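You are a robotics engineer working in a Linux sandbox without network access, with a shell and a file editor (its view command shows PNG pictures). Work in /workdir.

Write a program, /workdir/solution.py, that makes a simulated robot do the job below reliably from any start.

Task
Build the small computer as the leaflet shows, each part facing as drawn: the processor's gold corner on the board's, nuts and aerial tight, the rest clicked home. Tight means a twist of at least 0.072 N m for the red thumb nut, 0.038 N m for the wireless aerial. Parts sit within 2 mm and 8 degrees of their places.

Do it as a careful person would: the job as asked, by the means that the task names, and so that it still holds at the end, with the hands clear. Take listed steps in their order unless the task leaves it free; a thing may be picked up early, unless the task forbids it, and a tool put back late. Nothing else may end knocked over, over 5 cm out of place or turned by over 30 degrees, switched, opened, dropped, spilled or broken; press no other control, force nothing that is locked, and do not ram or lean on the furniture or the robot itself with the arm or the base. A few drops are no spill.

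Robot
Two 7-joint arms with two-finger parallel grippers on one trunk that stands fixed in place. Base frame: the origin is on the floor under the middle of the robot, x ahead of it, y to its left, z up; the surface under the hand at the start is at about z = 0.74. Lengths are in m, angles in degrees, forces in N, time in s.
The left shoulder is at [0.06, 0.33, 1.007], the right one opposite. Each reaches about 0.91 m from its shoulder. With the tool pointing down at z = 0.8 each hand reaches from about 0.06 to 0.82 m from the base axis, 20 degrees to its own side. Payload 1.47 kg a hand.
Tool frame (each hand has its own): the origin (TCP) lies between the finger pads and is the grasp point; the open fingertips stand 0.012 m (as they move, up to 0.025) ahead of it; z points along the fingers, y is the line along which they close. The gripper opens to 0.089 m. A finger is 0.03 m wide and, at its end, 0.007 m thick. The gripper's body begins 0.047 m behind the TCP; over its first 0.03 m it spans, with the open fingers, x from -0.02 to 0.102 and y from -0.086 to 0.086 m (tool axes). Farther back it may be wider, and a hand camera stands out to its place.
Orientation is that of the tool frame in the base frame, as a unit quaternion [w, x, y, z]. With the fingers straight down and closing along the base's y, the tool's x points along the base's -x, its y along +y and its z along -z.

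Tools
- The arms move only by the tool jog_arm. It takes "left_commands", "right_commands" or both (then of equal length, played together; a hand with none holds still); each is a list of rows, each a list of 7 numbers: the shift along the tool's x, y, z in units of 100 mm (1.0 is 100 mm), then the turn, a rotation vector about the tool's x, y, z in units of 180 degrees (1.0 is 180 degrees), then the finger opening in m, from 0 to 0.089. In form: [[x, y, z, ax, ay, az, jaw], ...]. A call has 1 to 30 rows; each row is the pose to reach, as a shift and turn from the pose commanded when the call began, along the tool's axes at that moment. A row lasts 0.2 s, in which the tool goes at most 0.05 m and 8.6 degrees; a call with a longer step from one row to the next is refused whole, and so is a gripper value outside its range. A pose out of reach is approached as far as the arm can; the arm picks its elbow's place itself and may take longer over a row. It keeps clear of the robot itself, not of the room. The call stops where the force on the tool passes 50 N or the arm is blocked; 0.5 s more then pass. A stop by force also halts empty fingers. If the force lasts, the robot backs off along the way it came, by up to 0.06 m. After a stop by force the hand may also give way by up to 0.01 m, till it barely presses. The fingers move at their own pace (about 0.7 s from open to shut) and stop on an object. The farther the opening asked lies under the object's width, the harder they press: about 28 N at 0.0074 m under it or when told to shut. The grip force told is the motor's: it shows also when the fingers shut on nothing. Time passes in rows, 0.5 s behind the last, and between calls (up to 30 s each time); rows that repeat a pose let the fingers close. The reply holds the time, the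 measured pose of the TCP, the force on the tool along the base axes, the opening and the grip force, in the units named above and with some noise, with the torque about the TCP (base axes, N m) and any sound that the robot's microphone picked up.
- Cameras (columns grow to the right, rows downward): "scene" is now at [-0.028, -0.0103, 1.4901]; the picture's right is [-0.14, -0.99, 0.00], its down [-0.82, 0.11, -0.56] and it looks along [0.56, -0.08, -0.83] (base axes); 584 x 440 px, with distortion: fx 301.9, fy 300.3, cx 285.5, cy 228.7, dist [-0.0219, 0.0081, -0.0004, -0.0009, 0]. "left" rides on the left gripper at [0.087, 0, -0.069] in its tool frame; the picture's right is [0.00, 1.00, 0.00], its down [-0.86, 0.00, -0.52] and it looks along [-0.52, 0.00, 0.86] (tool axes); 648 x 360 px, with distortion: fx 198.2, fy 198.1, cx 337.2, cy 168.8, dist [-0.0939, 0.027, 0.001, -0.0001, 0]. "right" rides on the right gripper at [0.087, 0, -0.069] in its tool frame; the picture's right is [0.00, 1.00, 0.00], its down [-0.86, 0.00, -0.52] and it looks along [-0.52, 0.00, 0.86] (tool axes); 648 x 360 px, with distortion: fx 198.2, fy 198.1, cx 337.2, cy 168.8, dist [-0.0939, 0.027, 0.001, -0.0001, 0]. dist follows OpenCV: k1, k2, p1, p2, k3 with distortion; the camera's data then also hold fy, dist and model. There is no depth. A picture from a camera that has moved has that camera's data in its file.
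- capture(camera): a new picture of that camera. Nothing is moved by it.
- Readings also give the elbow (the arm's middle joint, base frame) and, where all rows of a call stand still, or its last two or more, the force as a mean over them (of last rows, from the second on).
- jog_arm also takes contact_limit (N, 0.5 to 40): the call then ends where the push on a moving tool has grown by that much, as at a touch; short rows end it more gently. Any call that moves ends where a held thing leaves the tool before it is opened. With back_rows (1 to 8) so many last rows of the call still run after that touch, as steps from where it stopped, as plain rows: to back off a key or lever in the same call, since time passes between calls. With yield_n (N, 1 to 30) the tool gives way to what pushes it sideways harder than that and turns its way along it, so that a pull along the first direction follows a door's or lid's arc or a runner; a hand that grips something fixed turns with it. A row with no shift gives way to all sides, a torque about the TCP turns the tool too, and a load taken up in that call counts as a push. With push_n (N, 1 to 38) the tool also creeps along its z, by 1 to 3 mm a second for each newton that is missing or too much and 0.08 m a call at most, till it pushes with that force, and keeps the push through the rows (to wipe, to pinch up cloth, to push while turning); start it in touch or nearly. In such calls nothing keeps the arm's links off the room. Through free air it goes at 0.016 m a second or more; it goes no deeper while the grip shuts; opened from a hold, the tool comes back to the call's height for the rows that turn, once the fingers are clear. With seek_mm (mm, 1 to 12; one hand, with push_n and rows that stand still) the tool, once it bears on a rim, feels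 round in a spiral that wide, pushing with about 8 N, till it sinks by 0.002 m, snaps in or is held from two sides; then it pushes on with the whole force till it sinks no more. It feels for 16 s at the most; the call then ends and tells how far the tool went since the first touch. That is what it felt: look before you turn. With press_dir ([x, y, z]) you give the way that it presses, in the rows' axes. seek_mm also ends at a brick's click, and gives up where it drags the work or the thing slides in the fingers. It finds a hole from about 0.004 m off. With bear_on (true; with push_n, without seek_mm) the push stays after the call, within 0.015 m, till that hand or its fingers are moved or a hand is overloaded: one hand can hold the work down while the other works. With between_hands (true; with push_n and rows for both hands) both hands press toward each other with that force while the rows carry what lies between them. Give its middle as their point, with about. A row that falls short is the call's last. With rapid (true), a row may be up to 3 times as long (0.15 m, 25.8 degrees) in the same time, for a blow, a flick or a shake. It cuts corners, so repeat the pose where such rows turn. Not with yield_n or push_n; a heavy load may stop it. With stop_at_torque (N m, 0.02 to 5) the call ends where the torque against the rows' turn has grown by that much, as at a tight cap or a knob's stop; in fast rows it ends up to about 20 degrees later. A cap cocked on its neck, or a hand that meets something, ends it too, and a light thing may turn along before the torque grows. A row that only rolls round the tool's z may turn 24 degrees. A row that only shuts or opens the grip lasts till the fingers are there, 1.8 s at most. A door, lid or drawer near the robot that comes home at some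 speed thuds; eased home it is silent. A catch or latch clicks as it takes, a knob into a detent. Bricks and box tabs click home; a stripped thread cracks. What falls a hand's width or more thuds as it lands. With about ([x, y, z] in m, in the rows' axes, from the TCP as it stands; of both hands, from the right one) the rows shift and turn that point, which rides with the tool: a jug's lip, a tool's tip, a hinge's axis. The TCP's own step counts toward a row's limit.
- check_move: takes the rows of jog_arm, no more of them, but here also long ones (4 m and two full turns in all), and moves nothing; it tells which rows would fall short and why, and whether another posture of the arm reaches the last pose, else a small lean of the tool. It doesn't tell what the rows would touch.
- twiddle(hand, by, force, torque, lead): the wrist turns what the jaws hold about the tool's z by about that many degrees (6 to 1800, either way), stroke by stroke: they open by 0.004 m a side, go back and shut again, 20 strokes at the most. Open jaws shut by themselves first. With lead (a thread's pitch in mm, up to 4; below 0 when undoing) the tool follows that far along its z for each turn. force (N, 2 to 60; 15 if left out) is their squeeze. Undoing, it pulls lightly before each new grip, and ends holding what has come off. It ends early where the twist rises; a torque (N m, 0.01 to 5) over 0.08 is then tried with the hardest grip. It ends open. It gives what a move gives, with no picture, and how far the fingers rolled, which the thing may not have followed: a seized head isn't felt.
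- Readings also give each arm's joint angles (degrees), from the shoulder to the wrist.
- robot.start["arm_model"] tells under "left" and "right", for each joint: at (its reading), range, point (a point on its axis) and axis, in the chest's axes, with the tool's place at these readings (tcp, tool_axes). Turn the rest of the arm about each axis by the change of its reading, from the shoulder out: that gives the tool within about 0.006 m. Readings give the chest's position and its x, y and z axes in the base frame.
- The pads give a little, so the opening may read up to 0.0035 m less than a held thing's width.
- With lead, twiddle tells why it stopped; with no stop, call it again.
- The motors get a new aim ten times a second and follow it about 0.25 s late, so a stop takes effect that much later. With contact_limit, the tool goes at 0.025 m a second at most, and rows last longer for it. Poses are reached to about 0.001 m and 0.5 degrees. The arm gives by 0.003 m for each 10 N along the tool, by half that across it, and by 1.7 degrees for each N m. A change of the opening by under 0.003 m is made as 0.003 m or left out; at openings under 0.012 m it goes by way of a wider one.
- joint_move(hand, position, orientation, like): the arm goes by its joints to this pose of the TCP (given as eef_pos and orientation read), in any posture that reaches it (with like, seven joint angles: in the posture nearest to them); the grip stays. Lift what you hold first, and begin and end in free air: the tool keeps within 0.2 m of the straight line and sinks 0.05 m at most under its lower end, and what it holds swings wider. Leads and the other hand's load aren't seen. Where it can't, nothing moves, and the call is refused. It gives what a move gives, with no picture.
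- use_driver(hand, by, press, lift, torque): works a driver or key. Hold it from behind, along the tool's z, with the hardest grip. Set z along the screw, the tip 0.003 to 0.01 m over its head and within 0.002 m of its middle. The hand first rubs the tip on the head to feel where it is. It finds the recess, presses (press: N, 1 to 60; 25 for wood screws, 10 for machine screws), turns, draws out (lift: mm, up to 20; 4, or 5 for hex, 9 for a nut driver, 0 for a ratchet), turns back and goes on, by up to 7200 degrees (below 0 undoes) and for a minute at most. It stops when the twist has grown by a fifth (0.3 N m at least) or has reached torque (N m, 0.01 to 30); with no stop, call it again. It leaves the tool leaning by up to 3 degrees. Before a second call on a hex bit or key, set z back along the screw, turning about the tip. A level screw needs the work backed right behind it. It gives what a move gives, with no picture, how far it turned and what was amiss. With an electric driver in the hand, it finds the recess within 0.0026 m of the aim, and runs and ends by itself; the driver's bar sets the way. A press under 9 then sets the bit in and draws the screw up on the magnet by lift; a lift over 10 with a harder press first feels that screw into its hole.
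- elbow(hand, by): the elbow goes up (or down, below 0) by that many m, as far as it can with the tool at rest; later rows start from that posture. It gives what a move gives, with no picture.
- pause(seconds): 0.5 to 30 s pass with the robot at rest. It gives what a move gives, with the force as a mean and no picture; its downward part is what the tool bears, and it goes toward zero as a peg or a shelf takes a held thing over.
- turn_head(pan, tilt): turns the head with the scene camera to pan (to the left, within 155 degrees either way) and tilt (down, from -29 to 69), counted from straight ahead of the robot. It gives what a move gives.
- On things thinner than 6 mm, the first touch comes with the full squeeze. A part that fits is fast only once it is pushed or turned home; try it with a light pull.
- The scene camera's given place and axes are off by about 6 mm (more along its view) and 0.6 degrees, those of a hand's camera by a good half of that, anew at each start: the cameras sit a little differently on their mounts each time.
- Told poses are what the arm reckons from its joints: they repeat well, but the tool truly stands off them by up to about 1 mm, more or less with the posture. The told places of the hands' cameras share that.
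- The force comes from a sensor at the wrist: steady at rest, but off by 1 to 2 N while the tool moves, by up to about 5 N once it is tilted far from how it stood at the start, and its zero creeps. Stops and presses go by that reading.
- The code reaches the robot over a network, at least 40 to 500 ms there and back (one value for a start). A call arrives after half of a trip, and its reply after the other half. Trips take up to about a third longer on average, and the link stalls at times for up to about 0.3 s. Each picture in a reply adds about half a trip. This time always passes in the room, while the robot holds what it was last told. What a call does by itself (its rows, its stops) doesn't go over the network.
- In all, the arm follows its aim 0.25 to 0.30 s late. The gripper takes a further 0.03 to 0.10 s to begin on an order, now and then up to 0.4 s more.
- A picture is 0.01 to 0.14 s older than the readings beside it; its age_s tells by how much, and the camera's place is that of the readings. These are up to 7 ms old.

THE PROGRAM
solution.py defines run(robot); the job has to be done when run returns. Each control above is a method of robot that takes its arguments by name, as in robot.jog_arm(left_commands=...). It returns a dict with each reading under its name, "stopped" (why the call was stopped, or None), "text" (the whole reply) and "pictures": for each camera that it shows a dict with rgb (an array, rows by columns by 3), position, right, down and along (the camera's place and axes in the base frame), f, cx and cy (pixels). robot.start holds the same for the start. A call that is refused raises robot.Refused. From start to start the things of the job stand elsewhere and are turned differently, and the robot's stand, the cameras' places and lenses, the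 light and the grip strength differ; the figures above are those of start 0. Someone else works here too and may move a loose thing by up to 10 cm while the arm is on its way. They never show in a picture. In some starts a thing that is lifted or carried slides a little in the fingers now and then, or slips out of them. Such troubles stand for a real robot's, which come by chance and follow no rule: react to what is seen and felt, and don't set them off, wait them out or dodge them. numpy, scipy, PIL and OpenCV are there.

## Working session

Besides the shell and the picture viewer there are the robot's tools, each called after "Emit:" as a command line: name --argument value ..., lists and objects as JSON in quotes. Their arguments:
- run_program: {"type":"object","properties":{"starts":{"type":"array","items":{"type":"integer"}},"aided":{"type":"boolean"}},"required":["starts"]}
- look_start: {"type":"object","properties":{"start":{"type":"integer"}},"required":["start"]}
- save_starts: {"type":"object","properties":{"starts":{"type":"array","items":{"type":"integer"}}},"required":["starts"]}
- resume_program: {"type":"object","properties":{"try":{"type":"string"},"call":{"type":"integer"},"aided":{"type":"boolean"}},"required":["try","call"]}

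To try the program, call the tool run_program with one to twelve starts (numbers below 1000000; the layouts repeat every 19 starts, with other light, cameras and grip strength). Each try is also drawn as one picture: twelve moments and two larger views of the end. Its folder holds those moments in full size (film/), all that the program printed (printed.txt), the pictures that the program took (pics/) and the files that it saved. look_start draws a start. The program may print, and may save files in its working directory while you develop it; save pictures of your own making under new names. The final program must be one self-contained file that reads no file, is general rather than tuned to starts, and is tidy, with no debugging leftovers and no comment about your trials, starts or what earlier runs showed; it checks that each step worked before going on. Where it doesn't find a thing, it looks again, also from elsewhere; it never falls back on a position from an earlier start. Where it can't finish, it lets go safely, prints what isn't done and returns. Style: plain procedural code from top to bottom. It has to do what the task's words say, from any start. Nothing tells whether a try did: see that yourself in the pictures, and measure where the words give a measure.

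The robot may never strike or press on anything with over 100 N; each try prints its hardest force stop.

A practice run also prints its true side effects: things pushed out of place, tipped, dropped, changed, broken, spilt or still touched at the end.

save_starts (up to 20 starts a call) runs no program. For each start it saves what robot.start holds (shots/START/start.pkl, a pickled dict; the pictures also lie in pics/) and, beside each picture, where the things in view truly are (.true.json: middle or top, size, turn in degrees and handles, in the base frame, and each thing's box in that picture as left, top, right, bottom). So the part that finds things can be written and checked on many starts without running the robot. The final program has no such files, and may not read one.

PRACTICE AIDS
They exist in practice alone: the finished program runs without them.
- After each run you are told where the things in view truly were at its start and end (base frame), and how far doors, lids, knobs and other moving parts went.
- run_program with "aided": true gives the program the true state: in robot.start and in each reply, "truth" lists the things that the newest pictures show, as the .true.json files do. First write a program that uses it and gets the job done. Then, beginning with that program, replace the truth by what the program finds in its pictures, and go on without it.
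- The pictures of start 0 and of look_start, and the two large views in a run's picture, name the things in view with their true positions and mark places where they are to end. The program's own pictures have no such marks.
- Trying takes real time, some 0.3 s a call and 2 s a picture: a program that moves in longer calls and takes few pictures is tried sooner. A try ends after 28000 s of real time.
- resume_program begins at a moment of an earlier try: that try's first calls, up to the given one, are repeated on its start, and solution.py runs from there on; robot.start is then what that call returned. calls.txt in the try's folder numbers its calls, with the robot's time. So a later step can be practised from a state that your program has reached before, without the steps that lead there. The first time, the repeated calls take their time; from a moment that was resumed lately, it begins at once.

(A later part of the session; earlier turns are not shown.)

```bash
    above = shift(z=entry + 3) @ tool
    if height_over(hand, above) < 5:
        above = at_height(above, max(hand["aim"][2, 3] + 3, above[2, 3]))
        move(hand, at_height(hand["aim"], above[2, 3]), above, step=4, rest=1)
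    else:
        move(hand, above, step=4, rest=1, contact_limit=4)
    if is_gripping(hand):
        move(hand, shift(z=-3) @ tool, step=1.5, contact_limit=3)


def slide_in(hand, tool, rim):
    """Leans lightly on a part that bears on its seat's rim. Tells whether it is past the rim."""
    if height_over(hand, tool) > rim - 2.5:
        push(hand, 4)
    if rim - 2.5 < height_over(hand, tool) < rim - 1.2:
        push(hand, 9)
    log("fed", to_six(inverse(tool) @ hand["pose"]), hand["force"], hand["torque"])  # DEV
    return height_over(hand, tool) < rim - 2.5


def start_thread(hand):
    """Gives the held part half a turn under a light push. Tells whether it then withstands a light pull."""
    start = hand["aim"]
    for _ in range(2):
        play(hand, [hand["aim"] @ turn(z=angle) for angle in range(10, 101, 10)], push_n=3)
    bearing = hand["pose"]
    for rise in (1.5, 3):
        move(hand, shift(z=rise) @ bearing, rest=2)
        log("pulled", to_six(inverse(bearing) @ hand["pose"]), hand["force"])  # DEV
        if hand["force"][2] > 1.3:
            move(hand, bearing, rest=1)
            return True
    move(hand, at_height(start, bearing[2, 3] + 4))
    return False


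def feed_in(job, hand, seat, entry):
    """Enters the held part at its seat: by sight, by sight again, then by feel. Gives the tool's pose when seated."""
    kind, rim, tool, away = kind_of(hand["holds"]), entry, None, 1
    for x, y in [(0, 0), (0, 0), *PROBES]:
        if x == y == 0:
            tool, rim = bring_over(job, hand, seat, entry), entry
        if tool is None:
            break
        lower_onto(hand, tool @ shift(away * x, y), entry)
        if not still_holds(job, hand):
            break
        log("lowered", to_six(inverse(tool) @ hand["pose"]), hand["force"])  # DEV
        if kind == "processor" or (start_thread(hand) if kind in TWISTS else slide_in(hand, tool, rim)):
            return tool
        if x == y == 0:
            rim, away = max(rim, height_over(hand, tool)), -1 if hand["torque"][1] > 0 else 1
        if not still_holds(job, hand):
            break
    return None


def tighten(hand, twist):
    """Screws the held part down till the twist is reached twice running. Tells whether it was."""
    tight, lowest = 0, hand["pose"][2, 3] - 4
    for _ in range(7):
        reply = hand["robot"].twiddle(hand=hand["name"], by=1800, force=25, torque=twist, lead=0.7)
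        note_readings(hand, reply)
        log_move(hand, hand["pose"], "twiddle stop", reply)  # DEV
        hand.update(holds=None, opening=hand["width"])
        tight = tight + 1 if "rose to the torque" in str(reply["stopped"]) else 0
        if tight == 2:
            break
        if hand["pose"][2, 3] < lowest - 1:
            move(hand, at_height(hand["aim"], lowest))
    return tight == 2


def push_home(hand, tool, clicks):
    """Pushes harder and harder till there have been more clicks or the fingers slide. Tells whether it clicked."""
    for force in (12, 24, 38):
        if hand["clicks"] == clicks and height_over(hand, tool) > -2.5 - force / 12:
            push(hand, force)
    return hand["clicks"] > clicks


def press_home(job, hand, name):
    """Presses a part in its seat with the fingertips. Tells whether it clicked or went all the way."""
    opening, clicks = max(hand["held_width"] - 13, 0), hand["clicks"]
    top = apply(job["poses"][name], TOPS[kind_of(name)])
    tool = pointing(top, wrist_angles(hand, hand["aim"])[0]) @ shift(0, 0 if opening else 3.7, -tip_depth(opening))
    move(hand, at_height(hand["aim"], tool[2, 3] + 20), shift(z=20) @ tool, step=10)
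    set_opening(hand, opening)
    move(hand, shift(z=-2) @ tool, step=3, contact_limit=3)
    log("touched", to_six(inverse(tool) @ hand["pose"]), hand["force"], hand["torque"])  # DEV
    home = push_home(hand, tool, clicks) or abs(height_over(hand, tool)) < 0.8
    log("pressed", home, to_six(inverse(tool) @ hand["pose"]), hand["force"])  # DEV
    relax(hand)
    move(hand, shift(z=30) @ hand["aim"], step=10)
    return home


def seen_in_seat(job, hand, name, seat):
    """Tells whether a view shows the part that was just let go in its seat, or nearly there if it's to be pressed."""
    note_seated(job, name, seat)
    view = take_view(hand)
    fit_group(job, "frame", [view])
    kind, pose = kind_of(name), job["poses"][name]
    others = things_round(job, name, pose)
    job["poses"][name], edges = refine(SHAPES[kind], pose, [view], [1, 1, 1, 2, 2, 0.01 if kind in ROUND else 2], others)
    colours = likeness(SHAPES[kind], job["poses"][name], [view], others)
    log("seated", name, to_six(inverse(pose) @ job["poses"][name]), "edges %.2f colours %.2f" % (edges, colours))  # DEV
    seen = edges + colours > 0.8 if kind in TOPS else edges + colours > 1.25 and is_seated(job, name, seat)
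    note_seated(job, name, seat)
    return seen


def fit_part(job, hand, seat, tool):
    """Sends a part that has entered its seat home and lets go of it. Tells whether it is home."""
    name, kind = hand["holds"], kind_of(hand["holds"])
    clicked = kind in TOPS and push_home(hand, tool, hand["clicks before"])
    tight = kind not in TWISTS or tighten(hand, TWISTS[kind])
    log("home", clicked, tight, to_six(inverse(tool) @ hand["pose"]), hand["force"])  # DEV
    let_go(job, hand, 45)
    seen = seen_in_seat(job, hand, name, seat)
    if clicked or (seen and (press_home(job, hand, name) if kind in TOPS else tight)):
        return True
    job["tight"][name] = kind in TWISTS and tight
    forget(job, name)
    return False


# ---------------------------------------------------------------- the job


def lies_under_board(job, name):
    return clearance(shape_of(name), shift(z=20) @ job["poses"][name], [(SHAPES["board"], job["poses"]["board"])]) < -1


def set_board_aside(job):
    """Takes the board off its stand, to get at what lies under its rim."""
    job["board aside"] = True
    plan = take_hold(job, "board", BOARD_SEAT)
    if plan and lift(job, plan["hand"]):
        put_down(job, plan["hand"])
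    look_again(job, "board")


def find_part(job, name):
    """Makes sure that the places of the frame and of a part are noted and the part is free. Tells whether they are."""
    if job["frame lost"]:
        job["frame lost"] = not find_group_again(job, "frame")
    job["just found"] = name if name not in job["poses"] and look_again(job, name) else None
    if kind_of(name) == "spacer" and not job["board aside"] and (name not in job["poses"] or lies_under_board(job, name)):
        set_board_aside(job)
        return find_part(job, name)
    return name in job["poses"] and not job["frame lost"]


def try_to_fit(job, name, seat, entry):
    """One try at a step, from taking the part to checking it in its seat. Tells whether it is home."""
    kind = kind_of(name)
    if kind not in TOPS and job["tight"].get(name, kind not in TWISTS) | (kind not in TWISTS) and is_seated(job, name, seat):
        note_seated(job, name, seat)
        return True
    plan = take_hold(job, name, seat)
    if not plan:
        return False
    hand, (aside, above, turned) = plan["hand"], off_seat(job, name, seat)
    if kind in TWISTS and plan["grip"]["fits"] and aside < 2 and above < entry + 1 and turned < 8:
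        return fit_part(job, hand, seat, shift(z=-above) @ hand["pose"])
    if not lift(job, hand):
        return False
    if not plan["grip"]["fits"]:
        hand = plan["next_grip"] and change_hands(job, hand, plan["next_grip"])
        if not hand or name == "fan":
            return False
    hand["clicks before"] = hand["clicks"]
    tool = feed_in(job, hand, seat, entry)
    return tool is not None and fit_part(job, hand, seat, tool)


def do_step(job, kind, seat, entry):
    """Fits the next part of a kind. Tells whether it is home."""
    name = next(name for name in PARTS if kind_of(name) == kind and job["rides on"].get(name) != "frame")
    job["failed"], searches = [], 0
    for _ in range(9):
        if not find_part(job, name):
            searches += 1
        elif try_to_fit(job, name, seat, entry):
            return True
        for hand in job["hands"]:
            if still_holds(job, hand):
                put_down(job, hand)
        if searches == 2:
            break
    return False


def run(robot):
    job = {"hands": [new_hand(robot, "left"), new_hand(robot, "right")], "poses": {}, "rides on": {}, "last seen": {},
           "tight": {}, "frame lost": False, "board aside": False, "chance": np.random.default_rng(0)}
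    job = resumed(job, robot)  # DEV
    steps = list(STEPS)
    if job["poses"] or any(take_stock(job, offset) for offset in (0, 25, -20)):  # DEV
    #FINAL if any(take_stock(job, offset) for offset in (0, 25, -20)):
        while steps and (skip_step(job, len(STEPS) - len(steps), steps[0][0]) or do_step(job, *steps[0])):  # DEV
        #FINAL while steps and do_step(job, *steps[0]):
            steps.pop(0)
    for hand in job["hands"]:
        park(job, hand)
    print("Not done: " + ", ".join(kind for kind, _, _ in steps) if steps else "The computer is built.")
EOF
python3 - <<'EOF'
import sys; sys.path.insert(0,'dev')
from ed import sub
sub('b_models.py','TOPS = {"processor": (0, 0, 4.3), "heat sink"','TOPS = {"heat sink"')
sub('dev/mk.py',"if '# DEV' not in l)","if '# DEV' not in l).replace('#FINAL ','')")
EOF
python3 dev/mk.py; cat dev/t1.py dev/t3.py; python3 -c "
import json; d=json.load(open('shots/0/pics/000_scene.true.json')); print(type(d), str(d)[:900])"
```

```text
1919 lines
from sf import *
M0=shift(87, 0, -69) @ turn(y=-31.17) @ turn(z=90)
ims=[]
for run in sorted(glob.glob('../runs/00[89]_*'),key=lambda s:s[-1]):
    S=sorted(glob.glob(run+'/snap*')); tr=pickle.load(open(run+'/truth.pkl','rb')); f=1000*np.array([t for t in tr if t['name']=='open computer frame'][0]['centre']); b=1000*np.array([t for t in tr if t['name']=='blue mainboard'][0]['centre'])
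    for o in (0,12):
        out=[]
        for k in (0,3,6):
            v=make_view(load(S[o+k]),M0,np.zeros(9),89); P=lattice(10,250,500,0)+[450,0,740]; P=P[in_sight(v,P)]
            c=lambda P:np.median(sample(v['image'],project(v['lens'],apply(inverse(v['pose']),P))[None])[0],0).round()
            if k<6: out+=[c(P)]
            if k: out+=[c(lattice(5,40,40,0)+f)]
        print(run[-1],o,*out,'grain %.1f'%v['grain'])
    if run[-1] in '057': ims+=[load(S[k])['rgb'] for k in (1,3,13)]
save('a',grid(ims,3))
from sf import *
def log(*a): pass
for p in sorted(glob.glob('/workdir/runs/014_start3/snap*')):
    v=V(p); d=v['d']; n=int(p.split('snap_')[1][:3])
    if n%3==1: continue
    job={'poses':d['poses'],'seats':d['seats']}
    if d['holds']: job['poses'][d['holds']]=v['tool']@d['load']
    tr={t['name']:t for t in d['truth']}
    out=[]
    for name,tn in (('frame','open computer frame'),('board','blue mainboard')):
        pose=job['poses'][name]; oth=things_near(job,name)
        level = shift(*pose[:2, 3], TABLE + 12 + job["seats"][name][2, 3]) @ turn(z=heading(pose))
        f=search(SHAPES[name],[level@turn(z=a) for a in (-1.5,0,1.5)],[v],lattice(1,6,6,0),oth)
        f,e=refine(SHAPES[name],f,[v],[3,3,.6,.2,.2,2],oth,1.5)
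        t=tr.get(tn); out+= [to_six(turn(z=90)@f)[3:], f[:3,3], '%.2f'%e, (f[:2,3]-1000*np.array(t['centre'][:2])).round(1) if t else '']
    print(n,*out)
<class 'dict'> {'time_s': 0.0, 'things': [{'name': 'open computer frame', 'centre': [0.423, -0.074, 0.757], 'size': [0.25, 0.2, 0.035], 'yaw': -99.0, 'tilt': 0, 'foot_top_z': [0.74, 0.775], 'box': [237, 212, 329, 274]}, {'name': 'blue mainboard', 'centre': [0.532, 0.18, 0.781], 'size': [0.17, 0.17, 0.032], 'yaw': -90.0, 'tilt': 0, 'foot_top_z': [0.765, 0.797], 'box': [163, 187, 225, 243]}, {'name': 'new processor', 'centre': [0.372, -0.255, 0.756], 'size': [0.038, 0.038, 0.005], 'yaw': -90.0, 'tilt': 0, 'foot_top_z': [0.754, 0.759], 'box': [343, 242, 359, 256]}, {'name': 'black spacer', 'centre': [0.381, 0.104, 0.747], 'size': [0.013, 0.013, 0.014], 'yaw': 161.0, 'tilt': 0, 'foot_top_z': [0.74, 0.754], 'box': [220, 257, 226, 264]}, {'name': 'black spacer', 'centre': [0.479, 0.293, 0.747], 'size': [0.013, 0.013, 0.014], 'yaw': -15.0, 'tilt': 0, 'foot_top_z': [0.74, 0.754], 'box': [153, 235, 160, 241]}, 
```

```bash
cd /workdir && ls && wc -l src/*.py && ls dev && cat dev/mk.py && cat dev/devlog.py
```

```text
dev
pics
runs
shots
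solution.py
src
start0
  183 src/a_geometry.py
  125 src/b_models.py
  222 src/c_fit.py
  254 src/d_find.py
  153 src/e_motion.py
  342 src/f_world.py
  338 src/g_pick.py
  259 src/h_job.py
 1876 total
base0.py
c1.py
c2.py
cal.pkl
cal0.py
closes.py
devlog.py
e1.py
e2.py
e3.py
e4.py
e5.py
e6.py
ed.py
f1.py
f2.py
f3.py
f4.py
g.py
joints.py
k1.py
lg.sh
m1.py
m2.py
m3.py
meas.py
mk.py
n_find.py
reach.py
s1.py
s2.py
s3.py
sf.py
show.py
slips.py
src_v1
t1.py
t2.py
t3.py
tr.py
x1.py
x2.py
x3.py
x4.py
import sys,glob,re,base64,zlib
# mk.py            dev build;  mk.py RUN CALL [extra.py]  dev build that resumes;  mk.py final
a=sys.argv[1:]; parts=[open(f).read() for f in sorted(glob.glob('/workdir/src/*.py'))]
if a==['final']:
    s=''.join(l for l in ''.join(parts).splitlines(True) if '# DEV' not in l).replace('#FINAL ','')
else:
    extra=[open(x).read() for x in a if x.endswith('.py')]; a=[x for x in a if not x.endswith('.py')]
    r=(int(a[1]),base64.b64encode(zlib.compress(open(f'/workdir/runs/{a[0]}/mark_{a[1]}.pkl','rb').read())).decode()) if a else None
    s=parts[0]+f'\nRESUME={r!r}\n'+open('/workdir/dev/devlog.py').read()+''.join(parts[1:]+extra)
compile(s,'s','exec'); open('/workdir/solution.py','w').write(s); print(len(s.splitlines()),'lines')

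import pickle, time, os
np.set_printoptions(suppress=True, linewidth=200, precision=2)
LOG = {"n": 0, "tag": "", "t": 0, "calls": 0}
def log(*a):
    with open("log.txt", "a") as f: print("%6.1f c%d" % (LOG["t"], LOG["calls"]), *a, file=f)
def log_view(hand, picture):
    d = dict(picture, cam=hand["name"], camera=dict(hand["camera"]), pose=hand["pose"], read={k: v for k, v in hand["reply"].items() if k not in ("pictures", "truth", "arm_model")},
             poses=dict(LOG["job"]["poses"]), rides=dict(LOG["job"]["rides on"]), holds=hand["holds"], load=hand.get("load"), truth=LOG.get("truth"))
    pickle.dump(d, open("snap_%03d_%s.pkl" % (LOG["n"], LOG["tag"]), "wb")); log("view", LOG["n"], hand["name"]); LOG["n"] += 1
def log_move(hand, goal, options, reply):
    extra = {k: v for k, v in reply.items() if not k.startswith(("left", "right", "text", "truth", "time", "chest", "head", "pictures", "stopped in")) and v is not None}
    if "stopped" in extra: extra["stopped"] = extra["stopped"].split("; the commanded")[0][8:]
    log("  mv", hand["name"][0], goal[:3, 3].round(1), "err", to_six(inverse(goal) @ hand["pose"]), "F", hand["force"], "w %.1f" % hand["width"], options or "", extra or "")
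class Counted:
    def __init__(s, r): s.r = r; s.start = r.start; s.Refused = r.Refused
    def __getattr__(s, n):
        def f(**k):
            LOG["calls"] += 1
            r = getattr(s.r, n)(**k); LOG["t"] = r.get("time", LOG["t"]); LOG["truth"] = r.get("truth")
            with open("texts.txt", "a") as o: print("c%d" % LOG["calls"], n, r["text"], file=o)
            return r
        return f
def strip(job): return dict(job, hands=[{k: v for k, v in h.items() if k not in ("robot", "reply")} for h in job["hands"]])
def mark(job, what, extra={}):
    log("MARK", what); pickle.dump((strip(job), {k: v for k, v in extra.items() if k not in ("job", "hand")}), open("mark_%d.pkl" % LOG["calls"], "wb"))
def resumed(job, robot):
    if RESUME:
        import base64, zlib
        job, LOG["extra"] = pickle.loads(zlib.decompress(base64.b64decode(RESUME[1]))); LOG["calls"] = RESUME[0]
        for h in job["hands"]: note_readings(h, robot.start)
        if "seats" in job:
            LOG["extra"] = {"number": len(job["seats"]) - 1}
            job["rides on"] = {**dict.fromkeys(IN_HOLDER, "holder"), **{n: "frame" for n in job.pop("seats") if n != "frame"}}; job["last seen"] = {}
    for h in job["hands"]: h["robot"] = Counted(robot)
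    LOG["job"] = job
    return job
SKIP = ()
def skip_step(job, number, kind):
    if number < LOG.get("extra", {}).get("number", 0) or kind in SKIP or number in SKIP: return True
    LOG["tag"] = kind.replace(" ", "_"); mark(job, "step %d %s" % (number, kind), {"number": number})
```

```bash
cd /workdir && cat src/a_geometry.py src/b_models.py
```

```text
"""Builds the small computer of the leaflet with a two-armed robot.

Lengths are in mm and angles in degrees. A pose is a 4 x 4 matrix in the base frame.
"""
import contextlib
import functools
import itertools

import cv2
import numpy as np
from scipy.spatial.transform import Rotation

# ---------------------------------------------------------------- poses


def shift(x=0.0, y=0.0, z=0.0):
    pose = np.eye(4)
    pose[:3, 3] = x, y, z
    return pose


def turn(x=0.0, y=0.0, z=0.0):
    pose = np.eye(4)
    pose[:3, :3] = cv2.Rodrigues(np.radians([x, y, z]))[0]
    return pose


def from_six(six):
    return shift(*six[:3]) @ turn(*six[3:6])


def to_six(pose):
    return np.r_[pose[:3, 3], Rotation.from_matrix(pose[:3, :3]).as_rotvec(degrees=True)]


def inverse(pose):
    return np.linalg.inv(pose)


def apply(pose, points):
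    return np.asarray(points, float) @ pose[:3, :3].T + pose[:3, 3]


def length(vectors):
    return np.linalg.norm(vectors, axis=-1)


def unit(vectors):
    return vectors / (length(vectors)[..., None] + 1e-12)


def square_to(vector, axis):
    """The direction of the part of a vector that is square to a unit axis."""
    return unit(vector - axis * np.dot(vector, axis))


def tilt(pose):
    return np.degrees(np.arctan2(length(pose[:2, 2]), pose[2, 2]))


def heading(pose):
    return np.degrees(np.arctan2(pose[1, 0], pose[0, 0]))


def wrap(angle, period=360.0):
    return (angle + period / 2) % period - period / 2


def first(items):
    return items[0]


def at_height(pose, z):
    return shift(z=z - pose[2, 3]) @ pose


# ---------------------------------------------------------------- shapes: lists of convex solids


def prism(outline, low, high, material):
    """A convex solid over a counter-clockwise outline."""
    outline = np.array(outline, float)
    count = len(outline)
    foot, top = np.c_[outline, [low] * count], np.c_[outline, [high] * count]
    up = np.tile([0.0, 0.0, 1.0], (count, 1))
    sides = unit(np.cross(np.roll(foot, -1, 0) - foot, up))
    edges = np.vstack([np.stack([foot, np.roll(foot, -1, 0), sides, -up], 1),
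                       np.stack([top, np.roll(top, -1, 0), sides, up], 1),
                       np.stack([foot, top, sides, np.roll(sides, 1, 0)], 1)])
    corners = np.vstack([foot, top])
    return {"edges": edges, "corners": corners, "material": material, "outlined": True,
            "middle": corners.mean(0), "radius": length(corners - corners.mean(0)).max(),
            "normals": np.vstack([sides, up[0], -up[0]]), "limits": np.r_[(sides * foot).sum(1), high, -low]}


def box(x0, x1, y0, y1, z0, z1, material="black"):
    return prism([(x0, y0), (x1, y0), (x1, y1), (x0, y1)], z0, z1, material)


def block(x, y, half_x, half_y, z0, z1, material="black"):
    return box(x - half_x, x + half_x, y - half_y, y + half_y, z0, z1, material)


def rod(x, y, radius, z0, z1, material="black"):
    angles = np.radians(np.arange(0, 360, 18))
    return prism(np.c_[x + radius * np.cos(angles), y + radius * np.sin(angles)], z0, z1, material)


def plate(half_x, half_y, radius, z0, z1, material="black"):
    """A rectangle with rounded corners."""
    angles = np.radians([90 * quarter + part for quarter in range(4) for part in (0.1, 30, 60, 89.9)])
    ring = np.c_[np.cos(angles), np.sin(angles)]
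    return prism(np.sign(ring) * [half_x - radius, half_y - radius] + radius * ring, z0, z1, material)


def faint(solid):
    """A solid whose outline doesn't show clearly in pictures."""
    return dict(solid, outlined=False)


def top_only(solid):
    """A solid whose outline shows clearly only along its top."""
    return dict(solid, edges=np.split(solid["edges"], 3)[1])


def square(half):
    return [(-half, -half), (half, -half), (half, half), (-half, half)]


def corners_of(shape, pose=np.eye(4)):
    return apply(pose, np.vstack([solid["corners"] for solid in shape]))


def middle_of(shape, pose=np.eye(4)):
    corners = corners_of(shape)
    return apply(pose, (corners.min(0) + corners.max(0)) / 2)


def bottom_of(shape, pose):
    return corners_of(shape, pose)[:, 2].min()


def placed(shape, pose):
    """The shape's solids carried to a pose."""
    solids = []
    for solid in shape:
        normals, edges = solid["normals"] @ pose[:3, :3].T, solid["edges"] @ pose[:3, :3].T
        edges[:, :2] += pose[:3, 3]
        solids.append(dict(solid, edges=edges, normals=normals, limits=solid["limits"] + normals @ pose[:3, 3],
                           corners=apply(pose, solid["corners"]), middle=apply(pose, solid["middle"])))
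    return solids


def separations(shape, other, pose):
    """For each pair of solids, how far the other's lies outside the best face of the shape's."""
    heights = np.vstack([solid["normals"] for solid in shape]) @ corners_of(other, pose).T
    heights -= np.concatenate([solid["limits"] for solid in shape])[:, None]
    heights = np.minimum.reduceat(heights, np.cumsum([0] + [len(solid["corners"]) for solid in other[:-1]]), 1)
    return np.maximum.reduceat(heights, np.cumsum([0] + [len(solid["limits"]) for solid in shape[:-1]]), 0)


def clearance(shape, pose, others):
    """The smallest gap between a shape and other shapes at their poses; below zero where they overlap."""
    return min([np.maximum(separations(shape, other, inverse(pose) @ at),
                           separations(other, shape, inverse(at) @ pose).T).min() for other, at in others], default=99)


def tip_depth(opening):
    """How far the fingertips stand ahead of the TCP; they swing on 55 mm links."""
    return np.sqrt(55.0 ** 2 - (opening / 2 - 9.0) ** 2) - 30.3


@functools.lru_cache(maxsize=64)
def gripper_shape(opening):
    tip, half = tip_depth(opening), opening / 2
    solids = [box(-22, 22, -45, 45, -80, -45), box(-38, 38, -52, 52, -220, -80)]
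    for side in (-1, 1):
        solids += [block(0, side * (half + 3.7), 15, 3.7, tip - 40, tip),
                   block(0, side * (half + 7), 8.5, 7, tip - 40, tip - 10.5),
                   block(0, side * (half + 10), 17, 10, tip - 60, tip - 36),
                   block(0, side * (half + 16), 12, 12, tip - 70, tip - 42),
                   block(0, side * (half + 26), 10, 16, -100, tip - 56)]
    return solids


# ---------------------------------------------------------------- the kit

TABLE = 740.0
STUDS = [(x - 20, y) for x, y in square(77)]
PORTS = [(-37.7, -23, 27), (-18.8, -1.4, 29), (2.8, 21.1, 15), (26.2, 39.8, 27)]

# All parts have the frame's axes when they are fitted: x toward the drive's dock, y away from the red stripe.
SHAPES = {
    "frame": [top_only(plate(124.7, 99.6, 8, -5, 0, "white")), box(-85, 45, -96.5, -91.5, 0, 0.2, "red"),
              block(102, -40, 7.9, 39.4, 0, 23), rod(104, 70, 5.5, 0, 12, "gold"), rod(104, 70, 3, 12, 17.5, "gold"),
              *[rod(x, y, 2, 0, 20.5, "metal") for x, y in STUDS]],
    "leaflet": placed([box(-207, 207, 0, 310, -3, 0, "white")], turn(x=61)),
    "holder": [plate(114.8, 84.8, 6, -3, 0), faint(block(98, -20, 7.8, 39.4, 0, 23)),
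               faint(block(-65, -64, 37, 3.6, 0, 8)), faint(block(-65, -18, 37, 3.6, 0, 8)),
               faint(block(-85, 48, 8, 28, 0, 8)), faint(block(33, 6, 3.6, 32, 0, 8))],
    "stand": [block(0, 0, 60, 60, -26.6, -23.6), *[block(x, 0, 5, 60, -23.6, -1.6) for x in (-55, 55)]],
    "pedestal": [block(0, 0, 25, 25, -14, -11.5), block(0, 0, 13, 13, -11.5, 0)],
    "spacer": [rod(0, 0, 6.55, 0, 14)],
    "board": [block(0, 0, 85, 85, -1.6, 0, "blue"), *[rod(x, y, 5.1, 0, 0.1, "gold") for x, y in square(77)],
              block(0, 14, 16.6, 16.6, 3.8, 4, "gold"), *[faint(block(x, y + 14, 5.5, 5.5, 0, 3.7)) for x, y in square(17)],
              prism([(-34.2, -20.1), (-18.8, -20.1), (-34.2, -4.6)], 0, 0.1, "gold"),
              block(0, -40, 36.7, 3.6, 0, 7), block(0, -64, 36.7, 3.6, 0, 7),
              block(-64, 0, 3.6, 30.9, 0, 10, "white"), block(64, 0, 7.2, 27.5, 0, 12.2, "white"),
              *[rod(x, 14, 3.8, 0, 11.5, "white") for x in (-35, 35)],
              *[faint(rod(x, 14, 1.9, 11.5, 20, "white")) for x in (-35, 35)],
              *[block(12.08 * k, 50.8, 3.6, 3.6, 0, 5, "metal") for k in range(-2, 3)],
              *[faint(box(x0, x1, 63, 85, 0, top - 0.2, "metal")) for x0, x1, top in PORTS],
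              *[box(x0, x1, 63, 85, top - 0.2, top, "white") for x0, x1, top in PORTS]],
    "nut": [rod(0, 0, 8.05, 3, 13, "red"), rod(0, 0, 5, 0, 3, "red"),
            rod(0, 0, 2.1, 13, 13.1, "hole"), rod(0, 0, 2.1, -0.1, 0, "hole")],
    "processor": [block(0, 0, 18.8, 18.8, 0, 1.4, "green"), faint(block(0, 0, 15.3, 15.3, 1.4, 4.1, "white")),
                  block(0, 0, 15.3, 15.3, 4.1, 4.2, "white"),
                  prism([(-15.3, -15.3), (-3.5, -15.3), (-15.3, -3.5)], 4.2, 4.3, "gold")],
    "heat sink": [block(0, 0, 26.6, 27, 0, 29.3, "any"), block(0, 0, 26.6, 27, 29.3, 29.5, "metal"),
                  *[block(x, 0, 7.5, 7, 3.5, 5, "white") for x in (-34.5, 34.5)],
                  *[block(x, 0, 2.3, 2.3, 5, 5.1, "hole") for x in (-35, 35)],
                  *[block(x, y, 3.7, 3.7, 29.5, 29.7) for x, y in square(20)],
                  *[faint(rod(x, y, 1.7, 29.7, 34.5)) for x, y in square(20)]],
    "fan": [plate(25, 25, 4.9, 0, 14.6), faint(rod(0, 0, 17, 14.6, 14.65, "blue")), rod(0, 0, 6, 14.65, 14.7, "white"),
            faint(rod(0, 0, 17, -0.05, 0, "blue")), faint(block(0, 0, 17, 2, -0.1, 0)), faint(block(0, 0, 2, 17, -0.1, 0))],
    "memory": [block(0, 0, 34, 0.7, 3.5, 30, "green"), block(0, 0, 34, 0.7, 0, 3.5, "gold"),
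               *[faint(block(x, 0, 5.5, 1.9, 11, 25)) for x in (-23.4, -7.8, 7.8, 23.4)],
               box(-29, 5.1, -2.1, -1.9, 12.6, 23.8, "white")],
    "graphics card": [box(-0.8, 0.8, -50, 55.6, 8, 62.2, "red"), faint(box(-0.8, 0.8, -28, 28, 3.8, 8, "red")),
                      box(-0.8, 0.8, -28, -18, 0, 3.8, "gold"), box(-0.8, 0.8, -14, 28, 0, 3.8, "gold"),
                      box(0.8, 12, -35.9, 29.8, 16.9, 56.8), box(-4.7, 13.8, 55.6, 56.6, 12.1, 70.4, "metal"),
                      box(0.8, 7.4, 44.3, 55.6, 26.3, 41.8, "metal")],
    "power module": [block(0, 0, 4.2, 24.9, 0, 13, "white"), box(-3.6, -1.9, -23, 23, 13, 40, "gold"),
                     faint(box(-1.9, 5.5, -19, 19, 14, 37))],
    "aerial": [rod(0, 0, 6.1, 0, 22), faint(rod(0, 0, 5.6, 22, 36)), rod(0, 0, 4.5, 36, 65), rod(0, 0, 3.9, 65, 100)],
    "drive": [block(0, 0, 3.3, 34.9, 0, 100), box(3.3, 3.5, -28.5, 28.5, 50.3, 59.5, "green"),
              faint(box(3.3, 3.5, -20, 20, 64, 86, "metal"))],
}

LYING_FACE_UP = turn(y=-90)
LYING_FACE_DOWN = turn(y=90)

# How each thing rests on the table, and the step and range of the turns in which to look for it.
RESTS = {"frame": ([shift(z=12)], 6, 360), "board": ([shift(z=26.6)], 6, 360), "holder": ([shift(z=3)], 6, 360),
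         "leaflet": ([shift(z=3) @ turn(z=-135)], 3, 90), "spacer": ([shift()], 360, 360), "nut": ([shift()], 360, 360),
         "processor": ([shift(z=14)], 15, 360), "heat sink": ([shift()], 10, 180), "fan": ([shift()], 10, 90),
         "graphics card": ([shift(35, 0, 4) @ LYING_FACE_UP, shift(-35, 0, 13) @ LYING_FACE_DOWN], 10, 360)}

IN_HOLDER = {"memory 1": shift(-65, -64, 3), "memory 2": shift(-65, -18, 3), "power module": shift(-85, 48, 1),
             "aerial": shift(-30, 60, 3), "drive": shift(98, -20, 1)}

# Where a thing looks otherwise from afar than its shape tells: the leaflet's foot and the filled holder.
LOOKS = {"leaflet": [box(-207, 207, 0, 24, 0, 3, "white"), box(-225, 225, 24, 50, 20, 30, "white")],
         "holder": SHAPES["holder"] + [block(-65, -64, 34, 5, 0, 23, "green"), block(-65, -18, 34, 5, 0, 23, "green"),
                                       block(-87, 48, 4, 23, 0, 25, "gold")]}

# The grips with which parts are fitted: where the fingertips are in the part, the yaws, the width and how shaky it is.
ANY_YAW = range(0, 180, 15)
GRIPS = {"spacer": [((0, 0, 2.5), ANY_YAW, 13, 0)],
         "nut": [((0, 0, 3), ANY_YAW, 16, 0)],
         "board": [((0, -52, 0.8), [0], 31.2, 0), ((0, -52, 0.8), [90], 73.4, 0)],
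         "processor": [((0, 0, -1.5), [0, 90], 37.6, 0), ((0, 0, 1.5), [0, 90], 30.6, 4)],
         "heat sink": [((0, 0, 10), [0], 54, 0), ((0, 0, 15), [90], 54, 0)],
         "fan": [((0, 0, 2.5), [0, 90], 50, 0), ((0, 0, 7), [0, 90], 50, 3)],
         "memory": [((0, 0, 15.5), [0], 3.8, 0)],
         "graphics card": [((5.6, 0, 38), [90], 12.8, 0)],
         "power module": [((0.7, 0, 17), [90], 8.6, 0)],
         "aerial": [((0, 0, 48), ANY_YAW, 9, 0)],
         "drive": [((0, 0, 66), [90], 7, 0)]}
ROUND = ("spacer", "nut", "aerial")
STURDY = ("spacer", "nut", "board", "processor", "heat sink", "fan")

# Where else a part can be pinched: a point, the axis along which the fingers close and the width.
PINCHES = {"spacer": [((0, 0, 7), 1, 13), ((0, 0, 7), 2, 14)],
           "nut": [((0, 0, 8), 1, 16), ((0, 0, 6.5), 2, 13)],
           "board": [],
           "processor": [((0, 0, 0.7), axis, 37.6) for axis in (0, 1)] + [((0, 0, 2.1), 2, 4.2)],
           "heat sink": [((0, 0, 15), 1, 54), ((0, 0, 22), 0, 53.2), ((0, 0, 14.7), 2, 29.5)],
           "fan": [((0, 0, 7.3), axis, 50) for axis in (0, 1)]
           + [((x, y, 7.3), 2, 14.6) for x, y in [(17, 0), (0, 17), (-17, 0), (0, -17)]],
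           "memory": [((0, 0, 15), 0, 68)]
           + [((x, 0, z), axis, width) for x in (-23.4, 0, 23.4) for z, axis, width in [(15, 2, 30), (18, 1, 3.8)]],
           "graphics card": [((6.4, -3, 36.9), 1, 65.7), ((6.4, -3, 36.9), 2, 40), ((6.4, -29, 36.9), 2, 40),
                             ((6.4, 23, 36.9), 2, 40), ((0, -44, 35.1), 2, 54.2), ((0, -24, 31.1), 2, 62.2),
                             ((0, 22, 31.1), 2, 62.2), ((5.6, -27, 36.9), 0, 12.8), ((5.6, -3, 25), 0, 12.8)],
           "power module": [((0, 0, 6.5), 1, 49.8), ((-2.7, 0, 30), 1, 46), ((-2.7, 0, 20), 2, 40), ((0, 0, 6.5), 0, 8.4)],
           "aerial": [((0, 0, 16), 1, 12.2), ((0, 0, 53), 1, 9), ((0, 0, 82), 1, 7.8)],
           "drive": [((0, 0, z), 1, 69.8) for z in (20, 45, 80)] + [((0, y, 25), 0, 7) for y in (-20, 20)]}

# Where a fingertip presses each part home, and the twist in N m to which the screwed ones are tightened.
TOPS = {"heat sink": (0, 0, 29.5), "fan": (0, 0, 14.6), "memory": (0, 0, 30),
        "graphics card": (0, 0, 62.2), "power module": (-2.7, 0, 40), "drive": (0, 0, 100)}
TWISTS = {"nut": 0.12, "aerial": 0.09}

# The leaflet's steps: each part, its seat in the frame, and how far over the seat it begins to enter.
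BOARD_SEAT = shift(-20, 0, 15.6)
STEPS = [*[("spacer", shift(x, y), 20.7) for x, y in STUDS],
         ("board", BOARD_SEAT, 6.7),
         *[("nut", shift(x, y, 15.6), 5.1) for x, y in STUDS],
         ("processor", BOARD_SEAT @ shift(0, 14, 3.8), 4.5),
         ("heat sink", BOARD_SEAT @ shift(0, 14, 8.8), 7.7),
         ("fan", BOARD_SEAT @ shift(0, 14, 38.8), 5),
         ("memory", BOARD_SEAT @ shift(0, -40, 2.4), 5),
         ("memory", BOARD_SEAT @ shift(0, -64, 2.4), 5),
         ("graphics card", BOARD_SEAT @ shift(-64, 0, 2.4), 8),
         ("power module", BOARD_SEAT @ shift(64, 0, 2.4), 10.6),
         ("aerial", shift(104, 70, 13.4), 5),
         ("drive", shift(102, -40, 3), 20)]
```

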